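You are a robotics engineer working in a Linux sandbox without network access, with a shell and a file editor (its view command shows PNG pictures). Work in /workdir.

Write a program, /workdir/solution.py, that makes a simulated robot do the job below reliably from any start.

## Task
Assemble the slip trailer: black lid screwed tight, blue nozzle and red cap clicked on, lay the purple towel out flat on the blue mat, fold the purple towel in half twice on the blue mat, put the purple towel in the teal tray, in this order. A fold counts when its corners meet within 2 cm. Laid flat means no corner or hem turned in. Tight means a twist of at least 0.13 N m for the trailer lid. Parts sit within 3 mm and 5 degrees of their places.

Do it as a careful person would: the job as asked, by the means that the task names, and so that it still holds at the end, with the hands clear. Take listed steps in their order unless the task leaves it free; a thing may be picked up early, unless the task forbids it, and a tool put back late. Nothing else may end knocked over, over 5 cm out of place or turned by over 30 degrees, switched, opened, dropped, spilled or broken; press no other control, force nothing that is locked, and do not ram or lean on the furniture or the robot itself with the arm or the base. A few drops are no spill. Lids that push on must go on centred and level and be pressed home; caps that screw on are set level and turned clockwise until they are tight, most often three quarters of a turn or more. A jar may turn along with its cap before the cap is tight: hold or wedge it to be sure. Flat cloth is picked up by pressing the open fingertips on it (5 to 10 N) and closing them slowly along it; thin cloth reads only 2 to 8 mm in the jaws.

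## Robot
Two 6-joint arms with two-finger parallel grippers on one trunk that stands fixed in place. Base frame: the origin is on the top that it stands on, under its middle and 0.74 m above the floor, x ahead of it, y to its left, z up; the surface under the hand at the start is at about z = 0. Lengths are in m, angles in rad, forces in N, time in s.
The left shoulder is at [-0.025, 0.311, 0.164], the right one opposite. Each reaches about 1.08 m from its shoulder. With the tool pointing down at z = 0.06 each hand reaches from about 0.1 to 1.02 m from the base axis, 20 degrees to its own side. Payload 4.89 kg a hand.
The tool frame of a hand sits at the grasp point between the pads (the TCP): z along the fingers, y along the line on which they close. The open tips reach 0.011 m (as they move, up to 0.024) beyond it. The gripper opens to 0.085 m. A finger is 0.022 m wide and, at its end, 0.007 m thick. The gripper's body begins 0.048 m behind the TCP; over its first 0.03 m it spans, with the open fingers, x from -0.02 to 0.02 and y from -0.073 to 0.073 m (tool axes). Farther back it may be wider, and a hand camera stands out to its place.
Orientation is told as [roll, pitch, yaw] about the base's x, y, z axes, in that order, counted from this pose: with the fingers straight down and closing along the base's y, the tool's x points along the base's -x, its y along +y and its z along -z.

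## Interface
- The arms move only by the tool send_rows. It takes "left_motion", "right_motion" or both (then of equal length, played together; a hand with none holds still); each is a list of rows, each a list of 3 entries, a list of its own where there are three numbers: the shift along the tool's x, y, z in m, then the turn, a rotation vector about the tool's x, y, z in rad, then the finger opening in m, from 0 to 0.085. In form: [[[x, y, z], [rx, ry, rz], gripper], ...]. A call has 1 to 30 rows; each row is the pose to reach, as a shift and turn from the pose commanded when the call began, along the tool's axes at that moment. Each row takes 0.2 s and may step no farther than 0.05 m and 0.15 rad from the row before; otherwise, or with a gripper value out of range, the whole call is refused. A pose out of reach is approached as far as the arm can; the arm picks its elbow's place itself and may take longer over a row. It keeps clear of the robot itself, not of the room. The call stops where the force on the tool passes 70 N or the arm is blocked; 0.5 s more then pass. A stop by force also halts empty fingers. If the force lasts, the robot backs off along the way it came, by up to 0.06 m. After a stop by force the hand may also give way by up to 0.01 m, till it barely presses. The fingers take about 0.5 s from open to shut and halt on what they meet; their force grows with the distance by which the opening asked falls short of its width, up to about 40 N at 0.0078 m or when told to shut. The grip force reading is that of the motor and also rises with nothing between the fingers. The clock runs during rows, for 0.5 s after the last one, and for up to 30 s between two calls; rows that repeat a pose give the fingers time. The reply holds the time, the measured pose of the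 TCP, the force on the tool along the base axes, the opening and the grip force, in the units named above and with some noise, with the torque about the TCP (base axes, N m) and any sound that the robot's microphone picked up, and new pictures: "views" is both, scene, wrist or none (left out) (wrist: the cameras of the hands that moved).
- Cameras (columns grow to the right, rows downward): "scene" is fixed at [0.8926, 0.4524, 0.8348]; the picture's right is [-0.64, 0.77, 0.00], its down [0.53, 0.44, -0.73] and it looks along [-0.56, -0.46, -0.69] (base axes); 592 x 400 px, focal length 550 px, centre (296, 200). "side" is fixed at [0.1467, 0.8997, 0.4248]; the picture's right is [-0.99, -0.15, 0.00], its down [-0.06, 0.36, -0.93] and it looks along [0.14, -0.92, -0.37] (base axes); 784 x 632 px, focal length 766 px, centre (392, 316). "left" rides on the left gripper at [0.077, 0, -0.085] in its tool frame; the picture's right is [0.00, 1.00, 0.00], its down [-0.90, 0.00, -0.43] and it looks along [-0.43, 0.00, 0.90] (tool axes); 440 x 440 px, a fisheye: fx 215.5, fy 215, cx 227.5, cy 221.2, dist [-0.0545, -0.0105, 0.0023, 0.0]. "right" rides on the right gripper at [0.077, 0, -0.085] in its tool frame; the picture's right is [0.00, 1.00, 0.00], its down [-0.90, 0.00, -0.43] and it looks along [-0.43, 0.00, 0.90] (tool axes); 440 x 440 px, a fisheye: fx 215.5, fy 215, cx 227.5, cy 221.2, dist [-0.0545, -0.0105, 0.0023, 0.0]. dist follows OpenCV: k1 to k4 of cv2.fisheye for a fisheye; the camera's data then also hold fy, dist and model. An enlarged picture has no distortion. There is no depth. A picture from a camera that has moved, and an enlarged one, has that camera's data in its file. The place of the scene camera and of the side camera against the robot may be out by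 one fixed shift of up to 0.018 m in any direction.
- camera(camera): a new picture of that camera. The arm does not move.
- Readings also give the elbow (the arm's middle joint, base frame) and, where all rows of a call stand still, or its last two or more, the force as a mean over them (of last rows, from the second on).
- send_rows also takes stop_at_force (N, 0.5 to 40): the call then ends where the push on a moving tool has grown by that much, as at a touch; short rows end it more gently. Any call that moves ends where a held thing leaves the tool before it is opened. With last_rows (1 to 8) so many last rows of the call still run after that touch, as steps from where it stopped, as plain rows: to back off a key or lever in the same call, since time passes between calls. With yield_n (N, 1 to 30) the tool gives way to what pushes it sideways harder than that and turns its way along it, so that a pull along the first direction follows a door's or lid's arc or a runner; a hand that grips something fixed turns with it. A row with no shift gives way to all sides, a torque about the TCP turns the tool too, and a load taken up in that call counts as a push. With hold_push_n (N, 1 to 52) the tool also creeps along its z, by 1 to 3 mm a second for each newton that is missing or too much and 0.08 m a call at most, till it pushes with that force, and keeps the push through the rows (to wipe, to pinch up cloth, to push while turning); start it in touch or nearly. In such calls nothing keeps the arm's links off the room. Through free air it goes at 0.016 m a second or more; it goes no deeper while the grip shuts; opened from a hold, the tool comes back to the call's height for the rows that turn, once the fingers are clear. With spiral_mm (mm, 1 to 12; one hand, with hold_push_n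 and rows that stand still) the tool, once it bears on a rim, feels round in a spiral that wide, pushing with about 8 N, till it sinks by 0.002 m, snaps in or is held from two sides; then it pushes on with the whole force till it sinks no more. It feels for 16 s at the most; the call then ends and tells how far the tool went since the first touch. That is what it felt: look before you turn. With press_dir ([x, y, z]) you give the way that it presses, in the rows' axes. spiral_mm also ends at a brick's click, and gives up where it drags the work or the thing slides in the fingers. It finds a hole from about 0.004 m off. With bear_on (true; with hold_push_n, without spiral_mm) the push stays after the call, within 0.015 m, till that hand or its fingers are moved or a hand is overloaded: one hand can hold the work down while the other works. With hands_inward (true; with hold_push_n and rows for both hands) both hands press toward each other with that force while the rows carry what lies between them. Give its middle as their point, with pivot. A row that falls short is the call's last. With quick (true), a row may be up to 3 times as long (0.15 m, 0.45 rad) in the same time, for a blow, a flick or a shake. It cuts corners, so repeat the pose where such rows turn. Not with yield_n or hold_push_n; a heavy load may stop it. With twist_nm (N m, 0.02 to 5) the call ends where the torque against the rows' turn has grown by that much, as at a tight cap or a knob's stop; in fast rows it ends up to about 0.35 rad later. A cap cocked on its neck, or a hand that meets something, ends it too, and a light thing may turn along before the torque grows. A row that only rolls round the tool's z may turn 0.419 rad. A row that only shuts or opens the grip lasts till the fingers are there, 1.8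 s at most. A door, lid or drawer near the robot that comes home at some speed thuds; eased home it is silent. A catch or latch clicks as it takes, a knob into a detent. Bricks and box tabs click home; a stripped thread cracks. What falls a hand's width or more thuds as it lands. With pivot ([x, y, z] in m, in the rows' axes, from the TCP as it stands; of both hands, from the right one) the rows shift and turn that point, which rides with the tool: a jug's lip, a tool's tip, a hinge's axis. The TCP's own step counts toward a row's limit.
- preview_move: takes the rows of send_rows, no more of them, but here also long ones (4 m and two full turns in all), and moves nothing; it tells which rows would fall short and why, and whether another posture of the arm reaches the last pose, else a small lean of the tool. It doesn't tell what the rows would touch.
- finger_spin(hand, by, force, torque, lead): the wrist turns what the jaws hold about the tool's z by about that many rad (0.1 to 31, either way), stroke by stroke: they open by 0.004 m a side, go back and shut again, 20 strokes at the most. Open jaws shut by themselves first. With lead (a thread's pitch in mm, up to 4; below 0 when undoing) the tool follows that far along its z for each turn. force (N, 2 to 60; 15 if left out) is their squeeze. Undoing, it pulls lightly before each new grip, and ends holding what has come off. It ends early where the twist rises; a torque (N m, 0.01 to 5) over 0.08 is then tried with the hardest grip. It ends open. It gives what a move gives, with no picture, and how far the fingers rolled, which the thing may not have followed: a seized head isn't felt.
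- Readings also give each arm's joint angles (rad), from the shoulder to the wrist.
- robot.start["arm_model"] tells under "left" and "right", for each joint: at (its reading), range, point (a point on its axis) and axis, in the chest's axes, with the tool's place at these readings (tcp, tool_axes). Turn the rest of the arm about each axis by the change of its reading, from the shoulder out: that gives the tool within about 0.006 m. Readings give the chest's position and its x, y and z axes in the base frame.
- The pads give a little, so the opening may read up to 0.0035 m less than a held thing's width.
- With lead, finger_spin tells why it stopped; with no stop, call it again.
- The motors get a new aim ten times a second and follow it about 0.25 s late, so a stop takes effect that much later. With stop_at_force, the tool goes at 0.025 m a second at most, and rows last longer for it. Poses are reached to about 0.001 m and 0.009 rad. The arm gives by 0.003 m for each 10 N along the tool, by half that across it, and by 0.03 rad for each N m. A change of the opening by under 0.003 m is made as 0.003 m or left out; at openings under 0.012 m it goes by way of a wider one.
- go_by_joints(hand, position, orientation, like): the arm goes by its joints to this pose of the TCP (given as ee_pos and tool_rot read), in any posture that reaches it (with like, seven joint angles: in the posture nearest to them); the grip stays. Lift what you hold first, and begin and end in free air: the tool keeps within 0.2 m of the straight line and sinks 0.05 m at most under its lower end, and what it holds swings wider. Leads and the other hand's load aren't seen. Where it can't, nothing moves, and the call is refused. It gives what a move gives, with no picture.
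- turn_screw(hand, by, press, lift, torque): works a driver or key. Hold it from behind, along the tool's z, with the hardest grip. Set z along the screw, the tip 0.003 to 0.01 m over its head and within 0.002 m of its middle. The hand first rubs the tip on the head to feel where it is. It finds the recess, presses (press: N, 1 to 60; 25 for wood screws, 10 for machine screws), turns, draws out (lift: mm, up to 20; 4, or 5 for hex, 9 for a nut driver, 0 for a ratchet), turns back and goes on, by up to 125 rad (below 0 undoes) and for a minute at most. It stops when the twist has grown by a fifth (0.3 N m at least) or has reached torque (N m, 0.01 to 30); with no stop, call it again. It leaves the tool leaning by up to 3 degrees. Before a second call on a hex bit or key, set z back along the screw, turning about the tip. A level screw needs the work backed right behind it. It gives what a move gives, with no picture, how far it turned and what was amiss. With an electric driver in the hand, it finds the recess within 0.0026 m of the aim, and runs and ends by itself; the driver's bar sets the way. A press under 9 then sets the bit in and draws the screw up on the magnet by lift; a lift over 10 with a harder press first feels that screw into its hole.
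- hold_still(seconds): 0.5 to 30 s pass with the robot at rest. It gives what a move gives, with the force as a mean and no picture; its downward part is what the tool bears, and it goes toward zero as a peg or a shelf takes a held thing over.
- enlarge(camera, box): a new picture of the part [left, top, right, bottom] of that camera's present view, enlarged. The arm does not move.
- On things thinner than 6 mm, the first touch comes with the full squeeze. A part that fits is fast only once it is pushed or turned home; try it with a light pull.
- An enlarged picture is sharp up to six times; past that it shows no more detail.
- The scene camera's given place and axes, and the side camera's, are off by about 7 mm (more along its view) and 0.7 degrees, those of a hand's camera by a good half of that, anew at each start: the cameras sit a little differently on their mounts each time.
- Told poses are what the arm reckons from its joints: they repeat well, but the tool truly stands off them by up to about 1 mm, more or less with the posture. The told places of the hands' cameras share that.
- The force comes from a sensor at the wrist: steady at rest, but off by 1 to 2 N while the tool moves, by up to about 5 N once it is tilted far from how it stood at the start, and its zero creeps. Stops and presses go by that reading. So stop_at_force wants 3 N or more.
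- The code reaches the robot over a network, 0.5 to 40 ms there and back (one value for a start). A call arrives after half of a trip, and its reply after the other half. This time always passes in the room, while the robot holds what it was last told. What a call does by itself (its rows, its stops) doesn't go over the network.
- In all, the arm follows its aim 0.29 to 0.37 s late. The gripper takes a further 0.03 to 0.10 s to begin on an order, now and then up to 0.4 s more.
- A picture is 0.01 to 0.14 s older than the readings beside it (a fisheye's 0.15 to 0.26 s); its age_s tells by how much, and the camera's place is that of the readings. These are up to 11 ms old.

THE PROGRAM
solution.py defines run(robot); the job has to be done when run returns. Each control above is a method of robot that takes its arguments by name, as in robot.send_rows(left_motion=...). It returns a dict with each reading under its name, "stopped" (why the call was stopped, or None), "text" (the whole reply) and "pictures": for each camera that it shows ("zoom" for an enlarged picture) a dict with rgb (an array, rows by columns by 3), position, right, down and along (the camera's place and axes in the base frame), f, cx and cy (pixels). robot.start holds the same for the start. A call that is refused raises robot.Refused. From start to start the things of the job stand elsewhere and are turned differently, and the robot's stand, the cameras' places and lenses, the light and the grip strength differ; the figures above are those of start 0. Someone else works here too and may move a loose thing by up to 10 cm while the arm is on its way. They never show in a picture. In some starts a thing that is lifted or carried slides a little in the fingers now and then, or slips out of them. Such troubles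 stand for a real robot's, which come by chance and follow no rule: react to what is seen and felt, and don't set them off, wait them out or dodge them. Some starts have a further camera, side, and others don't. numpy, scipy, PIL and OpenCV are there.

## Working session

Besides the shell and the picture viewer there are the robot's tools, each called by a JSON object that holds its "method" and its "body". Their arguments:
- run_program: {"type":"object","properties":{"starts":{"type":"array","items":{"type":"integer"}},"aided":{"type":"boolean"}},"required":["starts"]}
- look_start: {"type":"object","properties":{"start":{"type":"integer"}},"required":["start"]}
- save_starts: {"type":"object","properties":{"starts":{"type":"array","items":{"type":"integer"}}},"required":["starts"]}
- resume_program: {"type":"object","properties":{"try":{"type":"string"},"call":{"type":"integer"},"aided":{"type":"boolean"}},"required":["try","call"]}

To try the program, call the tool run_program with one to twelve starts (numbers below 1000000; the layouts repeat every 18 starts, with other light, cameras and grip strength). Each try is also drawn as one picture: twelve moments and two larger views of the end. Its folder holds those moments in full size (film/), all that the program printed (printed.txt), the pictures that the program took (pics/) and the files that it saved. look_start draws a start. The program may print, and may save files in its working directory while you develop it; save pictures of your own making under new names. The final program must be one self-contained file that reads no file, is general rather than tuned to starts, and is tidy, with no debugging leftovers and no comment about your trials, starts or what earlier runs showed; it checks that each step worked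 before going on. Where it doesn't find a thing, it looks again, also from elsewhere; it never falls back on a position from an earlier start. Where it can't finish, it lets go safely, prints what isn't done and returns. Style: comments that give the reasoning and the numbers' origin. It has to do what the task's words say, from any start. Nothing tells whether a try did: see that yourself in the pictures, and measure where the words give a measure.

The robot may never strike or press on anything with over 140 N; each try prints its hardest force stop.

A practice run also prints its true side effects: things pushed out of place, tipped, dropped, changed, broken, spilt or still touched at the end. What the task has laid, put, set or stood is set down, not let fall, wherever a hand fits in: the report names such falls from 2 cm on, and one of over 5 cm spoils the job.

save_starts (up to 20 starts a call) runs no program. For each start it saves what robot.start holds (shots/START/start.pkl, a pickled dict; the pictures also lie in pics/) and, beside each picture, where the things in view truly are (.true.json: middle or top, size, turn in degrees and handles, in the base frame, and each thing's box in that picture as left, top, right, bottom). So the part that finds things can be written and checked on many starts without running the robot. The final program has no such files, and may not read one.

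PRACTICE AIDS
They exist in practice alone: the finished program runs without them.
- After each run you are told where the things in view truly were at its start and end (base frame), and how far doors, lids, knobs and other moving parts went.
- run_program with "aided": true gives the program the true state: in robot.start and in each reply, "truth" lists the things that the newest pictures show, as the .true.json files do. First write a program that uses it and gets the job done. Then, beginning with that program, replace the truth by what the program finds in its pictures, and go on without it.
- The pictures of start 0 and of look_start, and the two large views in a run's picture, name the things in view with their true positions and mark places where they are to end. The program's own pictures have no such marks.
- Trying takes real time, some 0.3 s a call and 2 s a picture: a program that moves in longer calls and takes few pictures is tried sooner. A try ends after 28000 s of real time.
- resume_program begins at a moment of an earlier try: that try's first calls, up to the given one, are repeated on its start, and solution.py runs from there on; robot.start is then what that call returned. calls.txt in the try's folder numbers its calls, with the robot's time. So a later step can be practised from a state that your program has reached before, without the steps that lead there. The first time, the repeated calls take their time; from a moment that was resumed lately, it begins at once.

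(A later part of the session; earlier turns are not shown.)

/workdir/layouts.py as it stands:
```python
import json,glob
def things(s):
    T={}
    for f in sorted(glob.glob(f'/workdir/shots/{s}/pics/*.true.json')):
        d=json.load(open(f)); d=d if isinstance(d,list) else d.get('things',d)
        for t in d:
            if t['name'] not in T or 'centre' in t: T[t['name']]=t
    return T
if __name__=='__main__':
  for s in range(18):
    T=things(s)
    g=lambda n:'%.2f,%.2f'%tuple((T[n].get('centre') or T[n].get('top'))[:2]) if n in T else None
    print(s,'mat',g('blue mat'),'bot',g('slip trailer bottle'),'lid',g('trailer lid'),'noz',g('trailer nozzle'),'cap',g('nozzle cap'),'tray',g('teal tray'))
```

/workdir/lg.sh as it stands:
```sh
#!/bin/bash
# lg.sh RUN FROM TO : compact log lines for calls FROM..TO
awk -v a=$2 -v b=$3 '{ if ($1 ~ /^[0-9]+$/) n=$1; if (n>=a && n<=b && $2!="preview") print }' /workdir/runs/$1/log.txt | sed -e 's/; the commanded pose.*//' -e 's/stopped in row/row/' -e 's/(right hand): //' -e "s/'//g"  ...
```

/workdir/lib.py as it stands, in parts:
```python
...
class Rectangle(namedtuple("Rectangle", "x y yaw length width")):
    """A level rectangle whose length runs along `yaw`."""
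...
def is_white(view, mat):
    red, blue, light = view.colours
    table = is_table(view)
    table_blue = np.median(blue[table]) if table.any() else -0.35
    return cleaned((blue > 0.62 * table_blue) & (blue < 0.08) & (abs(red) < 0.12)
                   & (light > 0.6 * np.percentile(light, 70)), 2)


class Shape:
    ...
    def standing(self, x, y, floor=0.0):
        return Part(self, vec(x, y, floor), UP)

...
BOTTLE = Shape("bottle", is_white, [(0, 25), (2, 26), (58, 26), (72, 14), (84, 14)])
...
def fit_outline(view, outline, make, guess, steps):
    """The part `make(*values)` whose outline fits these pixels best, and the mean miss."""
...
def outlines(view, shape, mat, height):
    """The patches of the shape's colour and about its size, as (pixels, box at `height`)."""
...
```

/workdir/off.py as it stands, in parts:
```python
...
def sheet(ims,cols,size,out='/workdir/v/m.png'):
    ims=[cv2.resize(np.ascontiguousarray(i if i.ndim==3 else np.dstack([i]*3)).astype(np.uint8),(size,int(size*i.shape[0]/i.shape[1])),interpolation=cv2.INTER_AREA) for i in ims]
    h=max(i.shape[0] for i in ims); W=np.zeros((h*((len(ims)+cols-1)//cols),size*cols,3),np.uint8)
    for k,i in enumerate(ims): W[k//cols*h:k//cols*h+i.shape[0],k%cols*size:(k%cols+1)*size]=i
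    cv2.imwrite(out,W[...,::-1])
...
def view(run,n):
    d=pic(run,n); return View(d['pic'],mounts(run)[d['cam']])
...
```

```bash
cd /workdir && ./lg.sh 076_start95 18 75 230; grep -n -A3 -B12 "missed the bottle" runs/076_start98/log.txt | cut -c1-230
```

```text
19 camera {camera: right} 
20 enlarge {camera: right,box: [156,71,297,212]} 
21 r t 39.9 [.6647,-.1763,.1503] [.002,.002,.382] F [-.2,.3,.1] T [-.07,-.02,.01] gap .0852 .0 
23 camera {camera: right} 
24 enlarge {camera: right,box: [156,72,297,212]} 
25 r t 46.0 [.6075,-.2586,.1495] [.005,.002,-1.618] F [.5,.9,.1] T [-.13,.08,.0] gap .0852 .0 
27 camera {camera: right} 
28 enlarge {camera: right,box: [155,71,296,212]} 
30 r t 51.3 [.4199,-.2797,.3006] [.006,.003,-.004] F [.3,.2,-.4] T [-.01,.04,-.01] gap .0852 .0 
32 camera {camera: right} 
SURVEY Rectangle(x=np.float64(.3706394029382159),y=np.float64(.0773504529675739),yaw=np.float64(.0008974582491535842),length=np.float64(.47665931452337384),width=np.float64(.5513259611048656)) Rectangle(x=.339463472366333,y=-.4319
34 r t 55.7 [.6315,-.259,.1394] [-.007,-.002,-.342] F [-.1,.3,.4] T [-.05,-.01,.02] gap .0852 .1 
36 camera {camera: right} lid
37 enlarge {camera: right,box: [184,80,271,167]} lid
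fit lid (array([ .5529,-.2273, .0125]),array([.,.,1.])) .00011776536282630278
39 r t 58.4 [.5529,-.2271,.0704] [.007,.0,-.004] F [.3,.4,.3] T [-.05,.04,.03] gap .0513 .1 
40 r t 59.2 [.553,-.227,.0564] [.007,.002,-.004] F [.0,.6,.7] T [-.09,-.01,.02] gap .0513 .1 
41 r t 61.2 [.5533,-.2269,.0291] [.007,.0,-.004] F [.3,.4,.8] T [-.07,.04,.02] gap .0513 .0 {stop_at_force: 5}
42 r t 62.3 [.5524,-.2276,.0269] [.007,.0,-.004] F [.3,.5,.7] T [-.08,.04,.03] gap .0513 .0 
43 r t 63.3 [.5534,-.227,.0258] [.007,.0,-.004] F [.1,.1,.7] T [-.02,.02,.02] gap .0513 .1 
44 r t 64.4 [.5524,-.2276,.0256] [.007,.0,-.004] F [.5,.1,.5] T [-.01,.07,.02] gap .0513 .0 
45 r t 66.6 [.5524,-.2276,.0256] [.007,.0,-.004] F [.4,.2,.8] T [-.03,.05,.02] gap .0348 41.5 
47 r t 68.5 [.5525,-.2271,.2004] [.007,.002,-.004] F [-.1,.3,-.5] T [-.04,-.01,.0] gap .0348 41.5 
48 r t 73.8 [.6302,.1093,.1997] [.0,.002,2.098] F [.1,.3,-.1] T [-.04,-.01,.02] gap .0348 41.7 
49 r t 74.8 [.6304,.1094,.1391] [.0,.002,2.096] F [.3,.2,.8] T [-.03,.03,.02] gap .0348 41.4 
51 enlarge {camera: right,box: [171,67,283,179]} lid
bottle None 1 nadir [.6699 .0352 .2295]
53 camera {camera: right} lid
55 r t 77.8 [.6305,.1093,.16] [.0,.002,2.096] F [.0,.4,-.4] T [-.06,.0,.01] gap .0348 41.6 
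56 r t 8.0 [.4537,.3246,.1591] [.002,.002,2.749] F [.0,.1,.3] T [.01,-.01,.02] gap .0 34.8 
    >> [heard: thud,row 9 the held thing left the tool
TROUBLE a move ended early (row 9 the held thing left the tool
58 r t 82.8 [.4538,.3246,.1592] [.0,-.002,2.747] F [.3,-.2,.5] T [.04,.04,.02] gap .0159 .0 
59 r t 84.5 [.4538,.3246,.2085] [-.002,-.002,2.747] F [.1,.3,-.2] T [-.02,.01,.01] gap .0159 .1 
61 r t 85.6 [.4377,.3374,.1606] [.003,.0,2.792] F [.1,.2,.7] T [-.02,.0,.03] gap .0159 .0 
62 r t 86.4 [.4387,.338,.1393] [.002,.0,2.792] F [-.1,.2,.7] T [-.03,-.02,.02] gap .0159 .1 
64 enlarge {camera: right,box: [171,67,283,180]} lid
bottle [.5179 .31   .    ] .0007110870503909659 nadir [.5173 .3063 .2294]
66 r t 88.4 [.4384,.3377,.1597] [.002,.0,2.792] F [.2,.5,.0] T [-.08,.03,.02] gap .0159 .0 
67 r t 89.4 [.5178,.3098,.1603] [.002,.0,2.622] F [-.1,.2,.2] T [-.05,-.02,.02] gap .0513 .0 
68 r t 9.3 [.5182,.31,.1276] [.002,.002,2.622] F [.2,.4,.4] T [-.07,.03,.03] gap .0513 .1 
69 r t 92.3 [.5183,.3102,.0997] [.0,.002,2.622] F [.1,.2,.9] T [-.02,.0,.03] gap .0513 .0 {stop_at_force: 5}
70 r t 93.3 [.5182,.3099,.0974] [.002,.002,2.622] F [-.1,.6,.9] T [-.08,-.02,.02] gap .0513 .0 
71 r t 95.6 [.5181,.3099,.0975] [.0,.002,2.622] F [.0,.6,.9] T [-.09,.01,.03] gap .0 32.0 
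TROUBLE the fingers missed the bottle 
73 r t 98.2 [.5181,.3099,.0975] [.002,.002,2.622] F [-.1,.7,.9] T [-.1,-.01,.02] gap .0156 .0 
74 r t 99.8 [.5179,.3103,.1475] [.002,.002,2.622] F [.2,.2,-.3] T [-.02,.03,.01] gap .0156 .0 
29-bottle [ 0.5831 -0.1165  0.    ] 0.0002136692622240271 nadir [ 0.5774 -0.1207  0.2276]
30-37 preview every row is in reach
31-38 r t 55.8 [0.6535, -0.1407, 0.1394] [-0.004, 0.0, -0.349] F [-0.5, -0.4, -0.3] T [0.06, -0.1, 0.0] gap 0.0851 0.0 
32-40 enlarge {'camera': 'right', 'box': [170, 68, 285, 183]} lid
33-bottle [ 0.5834 -0.1166  0.    ] 0.00019627723412747573 nadir [ 0.5831 -0.1173  0.2262]
34-41 preview every row is in reach
35-42 r t 58.2 [0.5832, -0.117, 0.1268] [0.003, -0.004, -0.262] F [-0.4, -0.3, -0.3] T [0.05, -0.05, 0.01] gap 0.0511 0.0 
36-43 r t 60.2 [0.5836, -0.117, 0.0997] [0.003, -0.005, -0.262] F [-0.1, -0.1, -0.1] T [0.01, 0.0, 0.01] gap 0.0511 0.1 {'stop_at_force': 5}
37-44 r t 61.3 [0.5836, -0.1171, 0.0978] [0.003, -0.005, -0.262] F [-0.9, -0.1, 0.5] T [0.01, -0.12, 0.0] gap 0.0511 0.0 
38-45 r t 62.4 [0.5832, -0.1155, 0.0967] [0.003, -0.005, -0.262] F [-0.2, 0.1, 0.1] T [0.0, -0.02, 0.02] gap 0.0511 0.1 
39-46 r t 63.4 [0.5837, -0.117, 0.0978] [0.003, -0.005, -0.262] F [0.0, 0.0, 0.0] T [0.01, 0.01, 0.03] gap 0.0511 0.1 
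40-47 r t 65.9 [0.5837, -0.117, 0.0978] [0.003, -0.005, -0.262] F [-0.1, -0.1, -0.2] T [0.02, 0.0, 0.03] gap 0.0 19.4 
41:TROUBLE the fingers missed the bottle 
42-49 r t 68.8 [0.5837, -0.117, 0.0978] [0.003, -0.005, -0.262] F [0.1, 0.0, -0.3] T [0.02, 0.03, 0.03] gap 0.0164 0.1 
43-50 r t 70.4 [0.5833, -0.117, 0.1471] [0.003, -0.005, -0.262] F [-0.6, 0.5, -0.8] T [-0.04, -0.08, -0.02] gap 0.0164 0.1 
44-51 preview every row is in reach
```

View /workdir/runs/076_start95/film.png

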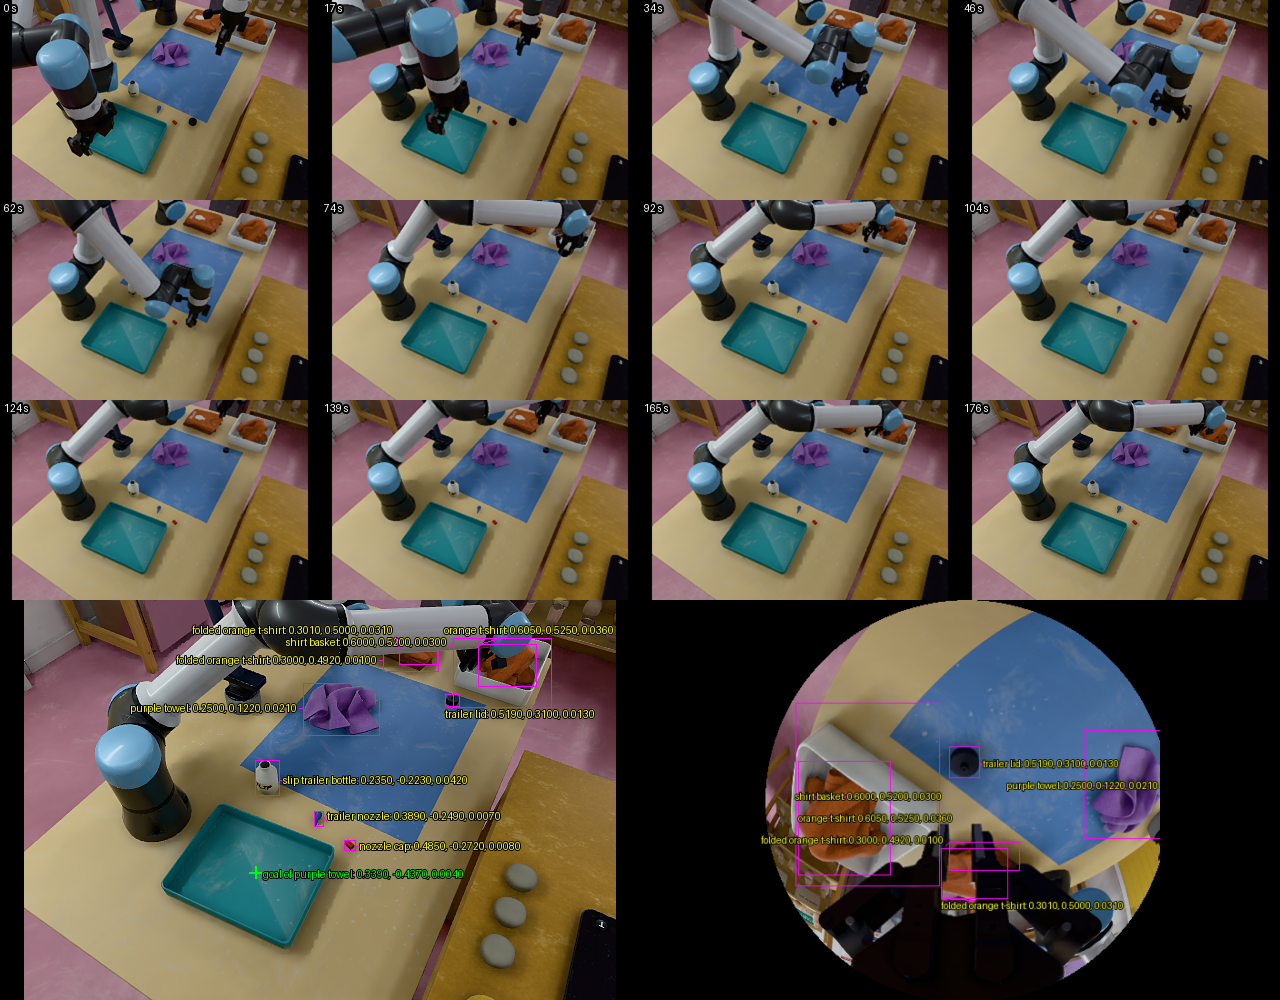

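```bash
cd /workdir && cat fin/c_views.py fin/d_shapes.py; ./lg.sh 076_start98 48 72 200; cat off.py
```

```text
# ---------------------------------------------------------------------------------------------
# Pictures
# ---------------------------------------------------------------------------------------------

CAMERA_PLACE = vec(0.077, 0, -0.085)  # in the tool frame, as told
CAMERA_AXES = np.array([[0, 1, 0], [-0.903, 0, -0.43], [-0.43, 0, 0.903]]).T


class View:
    """A picture and the camera that took it. `mount` is how far the camera truly sits off its
    told place: a shift and a rotation vector along its own axes."""

    def __init__(self, picture, mount=np.zeros(6)):
        self.picture = picture
        self.rgb = picture["rgb"]
        axes = np.array([picture["right"], picture["down"], picture["along"]], float).T
        self.position = picture["position"] + axes @ mount[:3]
        self.axes = axes @ turn(mount[3:])
        self.focal = vec(picture["f"], picture.get("fy", picture["f"]))
        self.middle = vec(picture["cx"], picture["cy"]) - 0.5  # told from the first pixel's edge
        self.bend = picture["dist"] if picture.get("model") == "fisheye" else None

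    def colours(self):
        """Red over green and blue over green, as logarithms, and the brightness. The two ratios
        hardly change with light and shadow; the 10 keeps the grain of dark pixels out of them."""
        soft = cv2.GaussianBlur(self.rgb.astype(np.float32), (0, 0), 0.8)
        red, green, blue = np.moveaxis(np.log(soft + 10), 2, 0)
        return red - green, blue - green, soft.max(axis=2)

    def ground(self):
        """For each pixel, the place on the table that lies behind it."""
        rows, columns = np.indices(self.rgb.shape[:2])
        return self.on_level(np.stack([columns, rows], -1))

    def project(self, points):
        local = (points - self.position) @ self.axes
        if self.bend is None:
            return self.middle + self.focal * local[..., :2] / np.maximum(local[..., 2:], 1e-6)
        radius = norm(local[..., :2]) + 1e-12
        angle = np.arctan2(radius, local[..., 2])
        bent = angle * (1 + sum(k * angle ** (2 * n + 2) for n, k in enumerate(self.bend)))
        return self.middle + self.focal * local[..., :2] * (bent / radius)[..., None]

    def on_level(self, pixels, height=0.0):
        """Where the rays through these pixels meet a level plane."""
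        plane = (np.asarray(pixels, float) - self.middle) / self.focal
        if self.bend is not None:
            plane = cv2.fisheye.undistortPoints(
                plane.reshape(-1, 1, 2), np.eye(3), np.asarray(self.bend, float)).reshape(plane.shape)
        rays = np.concatenate([plane, np.ones_like(plane[..., :1])], -1) @ self.axes.T
        reach = (height - self.position[2]) / np.minimum(rays[..., 2:], -1e-3)
        return self.position + reach * rays


def grown(mask, pixels):
    return cv2.dilate(mask.astype(np.uint8), np.ones((2 * pixels + 1,) * 2, np.uint8)) > 0


def cleaned(mask, pixels=1):
    """The mask without what is thinner than 2 * pixels + 1."""
    return grown(~grown(~mask, pixels), pixels)


def crossings(score, near):
    """The places within the mask `near` where `score` passes zero, to a fraction of a pixel."""
    found = []
    for image, mask, order in ((score, near, [1, 0]), (score.T, near.T, [0, 1])):
        rows, columns = np.nonzero((image[:-1] * image[1:] < 0) & mask[:-1] & mask[1:])
        before, after = image[rows, columns], image[rows + 1, columns]
        found.append(np.column_stack([rows + before / (before - after), columns])[:, order])
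    return np.concatenate(found)


def sample(image, pixels):
    """The image's values at these places."""
    columns, rows = np.moveaxis(np.round(pixels).astype(int), -1, 0)
    return image[rows.clip(0, image.shape[0] - 1), columns.clip(0, image.shape[1] - 1)]


def thinned(points, count):
    return points[:: max(1, len(points) // count)]


def patches(mask, smallest=12):
    """The outer contours of the mask's patches, the largest first."""
    contours, _ = cv2.findContours(mask.astype(np.uint8), cv2.RETR_EXTERNAL, cv2.CHAIN_APPROX_NONE)
    contours = [c[:, 0] for c in contours if cv2.contourArea(c) >= smallest]
    return sorted(contours, key=cv2.contourArea, reverse=True)


# The two colour ratios of the things, as the hand cameras show them (red, blue):
#   table (0.1, -0.35)   mat (-0.35, 0.27)   towel (0.35, 0.5)   tray (-1.2, 0)
#   nozzle (-0.9, 0.55)   cap (1.4, -0.35)   bottle (0, -0.12)
# The limits below lie about halfway between a thing and what may be next to it.

def is_table(view):
    red, blue, light = view.colours
    return (blue < -0.2) & (abs(red - 0.1) < 0.2) & (light > 50)


def is_mat(view):
    red, blue, light = view.colours
    return (red < -0.12) & (blue > 0.12) & (blue > -0.35 * red) & (light > 50)


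def is_tray(view):
    red, blue, light = view.colours
    return (red < -0.35) & (abs(blue) < -0.25 * red) & (blue < 0.2) & (light > 30)


def is_towel(view):
    red, blue, light = view.colours
    return (red > 0.03) & (blue > 0.18) & (blue > 0.75 * red) & (light > 30)


def mat_rim(view):
    """Pixels where the mat borders on the bare table."""
    red, blue, _ = view.colours
    mat, table = cleaned(is_mat(view), 2), cleaned(is_table(view), 2)
    if not mat.any() or not table.any():
        return np.zeros((0, 2))
    tint = blue - red
    halfway = (np.median(tint[mat]) + np.median(tint[table])) / 2
    return thinned(crossings(tint - halfway, grown(mat, 3) & grown(table, 3)), 300)


def forgiving(misses, scale):
    """Misses for a least-squares fit in which those far above `scale` count for little."""
    return np.sign(misses) * scale * np.sqrt(np.log1p((misses / scale) ** 2))


def calibrate(views, mat):
    """The mount of a hand camera, and the mat, that best explain the mat's edges in all views.

    The camera sits some 4 mm and 0.4 degrees off its told place, more than the lid's thread
    forgives. That error turns with the hand and the mat does not, which tells the two apart."""
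    rims = [mat_rim(view) for view in views]
    start = np.concatenate([np.zeros(6), mat, [0]])
    # How far off each may be: the mount, the mat, and the pixels by which blur moves an edge.
    spread = vec(0.004, 0.004, 0.006, 0.007, 0.007, 0.007, 0.02, 0.02, 0.05, 0.02, 0.02, 0.5)

    def misses(values):
        parts = []
        for view, rim in zip(views, rims):
            view = View(view.picture, values[:6])
            points = view.on_level(rim)
            pixel = norm(points - view.position) ** 2 / view.position[2] / view.focal[0]
            parts.append(Rectangle(*values[6:11]).outside(points) / pixel + values[11])
        return np.concatenate(parts)

    values = start
    for scale in (8.0, 2.0, 0.6):
        values = least_squares(lambda v: np.append(forgiving(misses(v), scale), (v - start) / spread),
                               values, x_scale=spread).x
    return values[:6], Rectangle(*values[6:11]), np.median(abs(misses(values)))


class Eyes:
    """The two hand cameras. The fixed ones are too far away, and the arms hide much from them."""

    def __init__(self, arms):
        self.arms = arms
        self.mount = {hand: np.zeros(6) for hand in HANDS}

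    def wide(self, hand):
        self.arms.wait()  # a picture is up to 0.26 s older than the pose that comes with it
        return View(self.arms.robot.camera(camera=hand)["pictures"][hand], self.mount[hand])

    def close(self, hand, point, radius, wait=True):
        """An enlarged picture of what lies within `radius` of `point`."""
        if wait:
            self.arms.wait()
        pose = self.arms.pose(hand)
        right, below, along = (pose.R @ CAMERA_AXES).T
        lens = dict(self.arms.robot.start["pictures"][hand])
        lens.update(position=pose.p + pose.R @ CAMERA_PLACE, right=right, down=below, along=along)
        view = View(lens, self.mount[hand])
        size = view.rgb.shape[0]
        half = np.clip(view.focal[0] * math.atan(radius / norm(point - view.position)), 25, 110)
        u, v = np.clip(view.project(point), half, size - half)
        box = [int(round(edge)) for edge in (u - half, v - half, u + half, v + half)]
        reply = self.arms.robot.enlarge(camera=hand, box=box)
        return View(reply["pictures"]["zoom"], self.mount[hand])


# ---------------------------------------------------------------------------------------------
# Seeing the parts of the trailer
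# ---------------------------------------------------------------------------------------------

def filled(mask, view):
    """Highlights cut stripes up to 2 mm wide out of a glossy part's colour: close them."""
    return ~cleaned(~mask, max(1, round(0.0012 * view.focal[0] / view.position[2])))


def is_nozzle(view, mat):
    """On the table any blue will do; in front of the mat it has to be a deeper one."""
    red, blue, light = view.colours
    over_mat = mat.outside(view.ground) < 0.0015 + 2 * view.position[2] / view.focal[0]
    bare = over_mat & is_mat(view)
    mat_blue = np.median(blue[bare]) if bare.sum() > 5000 else 0.28
    mask = (blue > np.where(over_mat, mat_blue + 0.14, 0.12)) & (red < -0.4 * blue) & (light > 25)
    return filled(mask & ~is_tray(view), view)


def is_cap(view, mat):
    red, blue, _ = view.colours
    return filled((red > 0.45) & (blue < 0.55 * red), view)


def is_black(view, mat):
    light = view.colours[2]
    return light < 0.4 * np.percentile(light, 70)


def is_white(view, mat):
    red, blue, light = view.colours
    table = is_table(view)
    table_blue = np.median(blue[table]) if table.any() else -0.35
    return cleaned((blue > 0.62 * table_blue) & (blue < 0.08) & (abs(red) < 0.12)
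                   & (light > 0.6 * np.percentile(light, 70)), 2)


class Shape:
    """A round part. `profile` holds (height over its open end, radius) in mm, measured in
    enlarged pictures. `droops` tell how far its axis points down in each way that it can lie."""

    def __init__(self, name, colour, profile, droops=()):
        self.name, self.colour, self.droops = name, colour, droops
        self.heights, self.radii = np.array(profile).T / 1000
        self.length, self.radius = self.heights.max(), self.radii.max()

    def standing(self, x, y, floor=0.0):
        return Part(self, vec(x, y, floor), UP)

    def lying(self, x, y, yaw, droop, floor=0.0):
        """With its middle over (x, y) and its lowest point on the floor."""
        axis = math.cos(droop) * toward(yaw) - math.sin(droop) * UP
        lowest = (self.heights * axis[2] - self.radii * norm(flat(axis))).min()
        return Part(self, vec(x, y, floor - lowest) - flat(axis) * self.length / 2, axis)


BOTTLE = Shape("bottle", is_white, [(0, 25), (2, 26), (58, 26), (72, 14), (84, 14)])
MOUTH = Shape("bottle's mouth", is_black, [(77, 10.7), (78, 10.7)])
LID = Shape("lid", is_black, [(0, 17.3), (15, 17.3), (16, 16.5), (16, 5), (23.5, 5), (25, 4)],
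            droops=(0, 0.95))
NOZZLE = Shape("nozzle", is_nozzle, [(0, 8.3), (12, 8.2), (18, 3.3), (30, 3.3), (34, 1.3)],
               droops=(0.275,))
CAP = Shape("cap", is_cap, [(0, 6.85), (18.1, 6.85), (19.4, 6.3), (19.9, 5.1)], droops=(0,))

RING = np.linspace(0, 2 * math.pi, 48, endpoint=False)
COMPASS = np.array([toward(angle)[:2] for angle in np.radians(np.arange(0, 360, 1.5))]).T


class Part(namedtuple("Part", "shape base axis")):
    """A shape in a place: the middle of its open end, and its axis from there."""

    @property
    def centre(self):
        return self.base + self.axis * self.shape.length / 2

    @property
    def upright(self):
        return self.axis[2] > 0.95

    @property
    def floor(self):
        return self.rings()[..., 2].min()

    def rings(self):
        first = unit(np.cross(self.axis, X if abs(self.axis[0]) < 0.7 else Y))
        spokes = np.outer(np.cos(RING), first) + np.outer(np.sin(RING), np.cross(self.axis, first))
        return (self.base + self.shape.heights[:, None, None] * self.axis
                + self.shape.radii[:, None, None] * spokes)

    def outside(self, view, pixels):
        """How far the pixels lie outside the part's outline in this view, in metres at the part.

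        The outline is the union of the convex hulls of neighbouring rings, and the distance from
        a convex hull is the largest lead over it in any direction."""
        extent = (view.project(self.rings()) @ COMPASS).max(axis=1)
        hulls = np.maximum(extent[:-1], extent[1:])
        lead = ((pixels @ COMPASS)[:, None, :] - hulls).max(axis=2).min(axis=1)
        return lead * ((self.centre - view.position) @ view.axes[:, 2]) / view.focal[0]


def fit_outline(view, outline, make, guess, steps):
    """The part `make(*values)` whose outline fits these pixels best, and the mean miss."""
    outline = thinned(outline, 90).astype(float)

    def misses(values):
        # The last value widens the outline: a colour limit never falls just on the edge.
        return make(*values[:-1]).outside(view, outline) - values[-1]

    values, steps = vec(*guess, 0), vec(*steps, 0.001)
    for scale in (0.003, 0.0004):
        values = least_squares(lambda v: 1000 * np.append(forgiving(misses(v), scale), 3 * v[-1]),
                               values, x_scale=steps, max_nfev=25).x
    return make(*values[:-1]), np.minimum(abs(misses(values)), 0.003).mean() + abs(values[-1]) / 3


def outlines(view, shape, mat, height):
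    """The patches of the shape's colour and about its size, as (pixels, box at `height`)."""
    found = []
    longest = 1.3 * math.hypot(shape.length - shape.heights[0], 2 * shape.radius)
    for pixels in patches(shape.colour(view, mat)):
        box = Rectangle.around(view.on_level(pixels, height))
        if 1.3 * shape.radius < box.width and box.length < longest:
            found.append((pixels, box))
    return found


def fit_part(view, shape, pixels, box, floor=0.0):
    """How the part that shows in these pixels stands or lies, and the mean miss."""
    place = (box.x, box.y)
    fits = [fit_outline(view, pixels, lambda x, y: shape.standing(x, y, floor), place, (0.001,) * 2)]
    if fits[0][1] > 0.0003 or shape is not LID:
        fits += [fit_outline(view, pixels, lambda x, y, yaw: shape.lying(x, y, yaw, droop, floor),
                             (*place, box.yaw + k * math.pi / 2), (0.001, 0.001, 0.05))
                 for k in range(4) for droop in shape.droops]
    return sorted(fits, key=lambda fit: fit[1])


49 r t 68.8 [.5837,-.117,.0978] [.003,-.005,-.262] F [.1,.0,-.3] T [.02,.03,.03] gap .0164 .1 
50 r t 7.4 [.5833,-.117,.1471] [.003,-.005,-.262] F [-.6,.5,-.8] T [-.04,-.08,-.02] gap .0164 .1 
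52 r t 71.7 [.6545,-.141,.1387] [.003,.003,-.349] F [-.2,-.1,-.4] T [.02,-.02,.01] gap .0164 .0 
54 enlarge {camera: right,box: [169,68,284,183]} lid
bottle None 1 nadir [ .5832 -.1171  .226 ]
56 camera {camera: right} lid
58 r t 75.0 [.6533,-.0733,.139] [.0,-.002,-.349] F [-.4,-.1,-.2] T [.06,-.07,.03] gap .0164 .1 
60 enlarge {camera: right,box: [170,68,284,182]} lid
bottle [ .583  -.0482  .    ] .00018616508542747886 nadir [ .5828 -.0508  .2269]
62 r t 77.2 [.5826,-.0475,.1272] [.002,-.002,-.262] F [-.1,.3,.2] T [-.01,.01,.02] gap .0511 .1 
63 r t 79.3 [.5831,-.0475,.1002] [.002,.0,-.264] F [-.5,-.4,-.2] T [.06,-.06,.01] gap .0511 .1 {stop_at_force: 5}
64 r t 8.4 [.5827,-.0483,.0974] [.002,.0,-.264] F [-.3,.1,-.1] T [.0,-.03,.0] gap .0511 .1 
65 r t 82.8 [.5826,-.0482,.0973] [.002,.0,-.264] F [-.4,.1,.1] T [-.01,-.02,.0] gap .0265 23.9 
66 r t 83.7 [.5824,-.0483,.1033] [.002,.0,-.264] F [.0,.2,-.9] T [.01,.0,-.03] gap .0265 23.4 
67 r t 86.2 [.5597,-.1359,.1038] [-.003,.002,-.262] F [-.3,.5,-.4] T [-.05,-.01,-.01] gap .0259 23.8 
68 r t 87.2 [.5596,-.1361,.1036] [-.003,.002,-.262] F [-.2,.1,.3] T [.0,-.03,-.03] gap .0259 23.8 {stop_at_force: 3.0}
    >> ["row 3 the force on the tool changed by as much as was asked
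69 r t 89.1 [.5595,-.136,.1035] [-.003,.002,-.262] F [-.1,.1,.1] T [-.01,.01,-.03] gap .0416 .0 
70 r t 9.8 [.5598,-.1354,.1535] [-.003,.002,-.264] F [-.4,.1,-.2] T [.0,-.06,-.03] gap .0416 .1 
72 r t 94.0 [.2351,-.068,.1401] [-.002,.002,.004] F [.2,.1,.0] T [.01,.03,.02] gap .0851 .0 
# offline helpers
import sys,glob,pickle
sys.path.insert(0,'/workdir')
from lib import *
def load(run,tag=None,cam=None,kind=None):
    out=[]
    for f in sorted(glob.glob('/workdir/runs/%s/d/*.pkl'%run)):
        d=pickle.load(open(f,'rb')); d['file']=f
        k='wide' if d['pic'].get('model')=='fisheye' else 'zoom'
        if (tag is None or d['tag']==tag or (isinstance(tag,tuple) and d['tag'] in tag)) and cam in (None,d['cam']) and kind in (None,k): out.append(d)
    return out
def sheet(ims,cols,size,out='/workdir/v/m.png'):
    ims=[cv2.resize(np.ascontiguousarray(i if i.ndim==3 else np.dstack([i]*3)).astype(np.uint8),(size,int(size*i.shape[0]/i.shape[1])),interpolation=cv2.INTER_AREA) for i in ims]
    h=max(i.shape[0] for i in ims); W=np.zeros((h*((len(ims)+cols-1)//cols),size*cols,3),np.uint8)
    for k,i in enumerate(ims): W[k//cols*h:k//cols*h+i.shape[0],k%cols*size:(k%cols+1)*size]=i
    cv2.imwrite(out,W[...,::-1])
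RUNS=['040_start%d'%s for s in (0,4,6,15,19,21,29,32)]
from layouts import things
def world(s):
    class R: start=pickle.load(open('/workdir/shots/%d/start.pkl'%s,'rb'))
    tr=things(s); g=lambda n: vec(*(tr[n].get('centre') or tr[n]['top']))
    T=Table(Arms(R),None); m=g('blue mat') if 'blue mat' in tr else g('purple towel')+vec(.12,-.047,0)
    T.mat=Rectangle(m[0],m[1],0,.48,.55); T.tray=Rectangle(*g('teal tray')[:2],math.radians(tr['teal tray']['yaw']),.29,.23)
    return T,g
import re as _re
def mounts(run):
    l=[l for l in open('/workdir/runs/%s/log.txt'%run) if l.startswith('SURVEY')][0]
    return {h:np.array([float(x) for x in _re.search(r"'%s': array\(\[([^\]]*)\]"%h,l).group(1).split(',')]) for h in HANDS}
def pic(run,n): return pickle.load(open('/workdir/runs/%s/d/%03d.pkl'%(run,n),'rb'))
def view(run,n):
    d=pic(run,n); return View(d['pic'],mounts(run)[d['cam']])
def rect(v,c,half,px=1000,h=0.006,yaw=0):
    n=int(2*half*px); a=(np.arange(n)-n/2)/px
    P=flat(c)+h*UP+(-a[:,None,None])*toward(yaw)+(-a[None,:,None])*left_of(toward(yaw))
    uv=v.project(P).astype(np.float32)
    return cv2.remap(v.rgb,uv[...,0],uv[...,1],cv2.INTER_CUBIC)
def stretch(im):
    g=im.astype(np.float32); lo,hi=np.percentile(g,(1,99.5)); return np.clip((g-lo)/(hi-lo)*255,0,255).astype(np.uint8)
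def scat(plots,cols=4,size=330):
    """plots: {title:[(x,y,col)]}"""
    ims=[]; C=dict(g=(0,160,0),y=(230,160,0),r=(220,0,0),b=(0,0,220))
    for t,P in plots.items():
        im=np.full((size,size,3),255,np.uint8); A=np.array([p[:2] for p in P],float); lo,hi=A.min(0),A.max(0); hi=hi+1e-9
        m=lambda x,y:(int(40+(x-lo[0])/(hi[0]-lo[0])*(size-50)),int(size-25-(y-lo[1])/(hi[1]-lo[1])*(size-50)))
        for ax in (0,1):
            st=10**np.floor(np.log10((hi-lo)[ax]/2.5)); st*=[1,2,5][int(np.searchsorted([7,14],(hi-lo)[ax]/st))]
            for v in np.arange(np.ceil(lo[ax]/st)*st,hi[ax],st):
                a,b=(m(v,lo[1]),m(v,hi[1])) if ax==0 else (m(lo[0],v),m(hi[0],v)); cv2.line(im,a,b,(220,220,220))
                cv2.putText(im,'%g'%round(v,4),(a[0]-10,size-8) if ax==0 else (2,a[1]+4),0,0.38,(0,0,0))
        for x,y,c in P: cv2.circle(im,m(x,y),2,C[c],-1)
        cv2.putText(im,t,(45,14),0,0.5,(0,0,0)); ims.append(im)
    sheet(ims,cols,size)
```

```bash
cd /workdir && cat > /tmp/w1.py <<'E'
from off import *
ims=[]
mat=Rectangle(.3706,.077,0,.477,.551)
for n in (32,36,53):
    v=view('076_start95',n); m=is_white(v,mat); im=v.rgb.copy(); ims.append(im.copy())
    for px,box in outlines(v,BOTTLE,mat,0.045):
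        red,blue,light=v.colours; mk=np.zeros(m.shape,np.uint8); cv2.fillPoly(mk,[px],1); mk=mk>0
        part,miss=fit_outline(v,px,lambda x,y:BOTTLE.standing(x,y),box[:2],(0.001,)*2)
        print(n,np.round(box,3),'miss %.4f'%miss,np.median(red[mk]),np.median(blue[mk]),np.median(light[mk]))
    im[m]=(255,0,0); ims.append(im)
sheet(ims[::2]+ims[1::2],3,440)
E
PYTHONPATH=. python3 /tmp/w1.py
```

```text
Traceback (most recent call last):
  File "/tmp/w1.py", line 1, in <module>
    from off import *
  File "/workdir/off.py", line 4, in <module>
    from lib import *
  File "/workdir/lib.py", line 8, in <module>
    import cv2
ModuleNotFoundError: No module named 'cv2'
```

View /workdir/v/m.png

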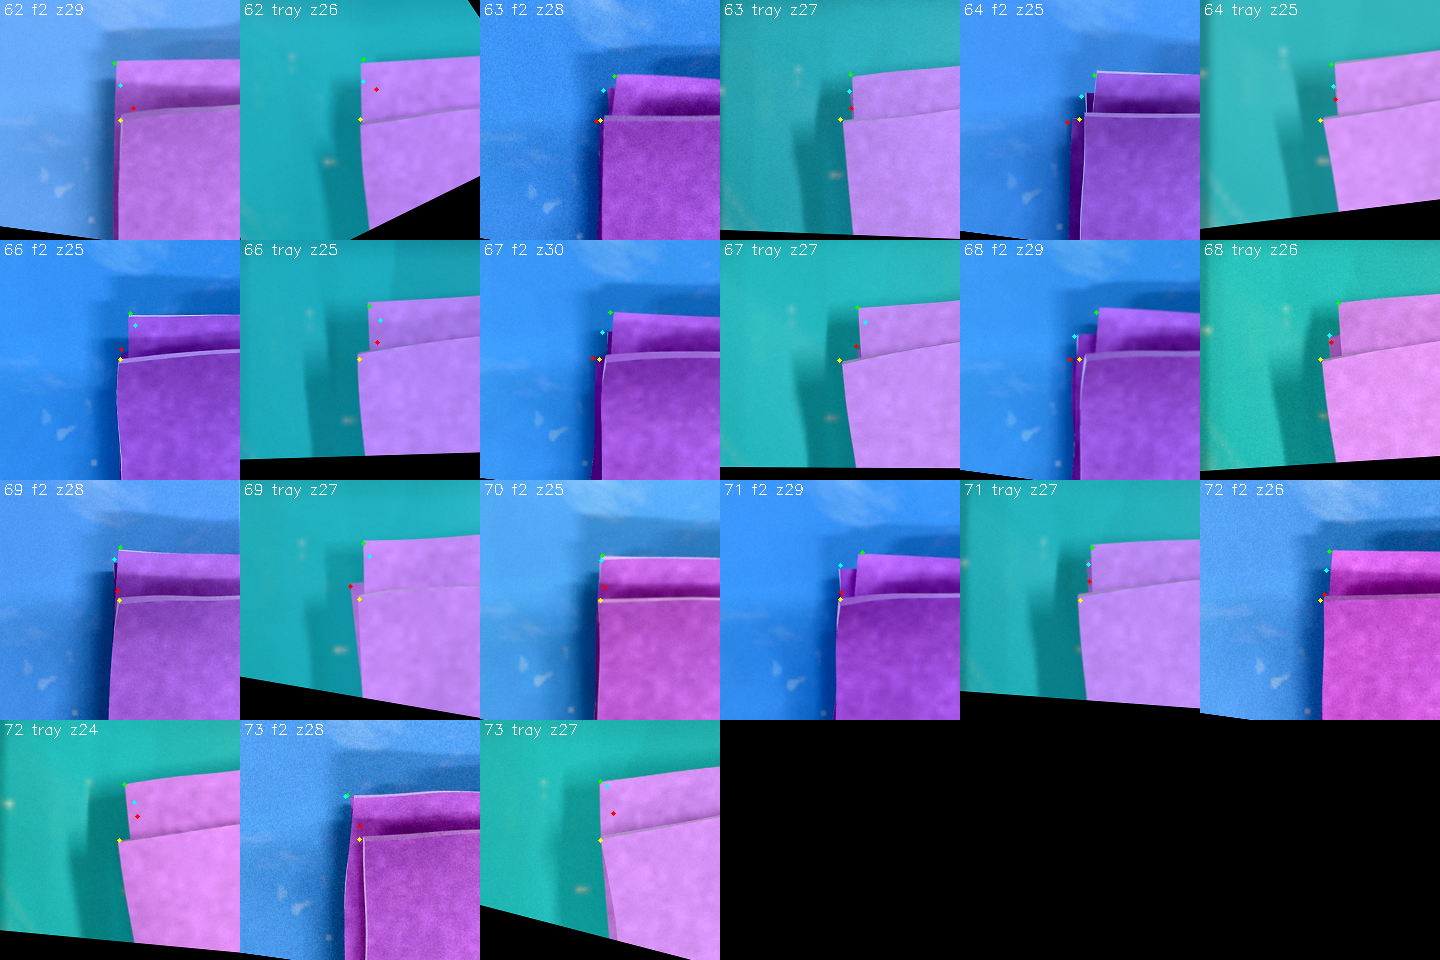

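```bash
cd /workdir && cat > py <<'E'
#!/bin/bash
PYTHONPATH=/workdir:$PYTHONPATH python3 "$@"
E
chmod +x py; ./py /tmp/w1.py
```

```text
32 [ 0.24  -0.225 -0.471  0.055  0.051] miss 0.0020 -0.057950497 -0.011326313 125.81263
36 [ 0.669  0.034 -1.561  0.074  0.047] miss 0.0021 0.03977251 -0.16082811 155.4623
53 [ 0.516  0.305 -1.091  0.039  0.036] miss 0.0020 0.042349815 -0.15187216 151.02032
53 [0.095 0.024 0.226 0.119 0.053] miss 0.0023 -0.055854797 0.018420696 93.82775
```

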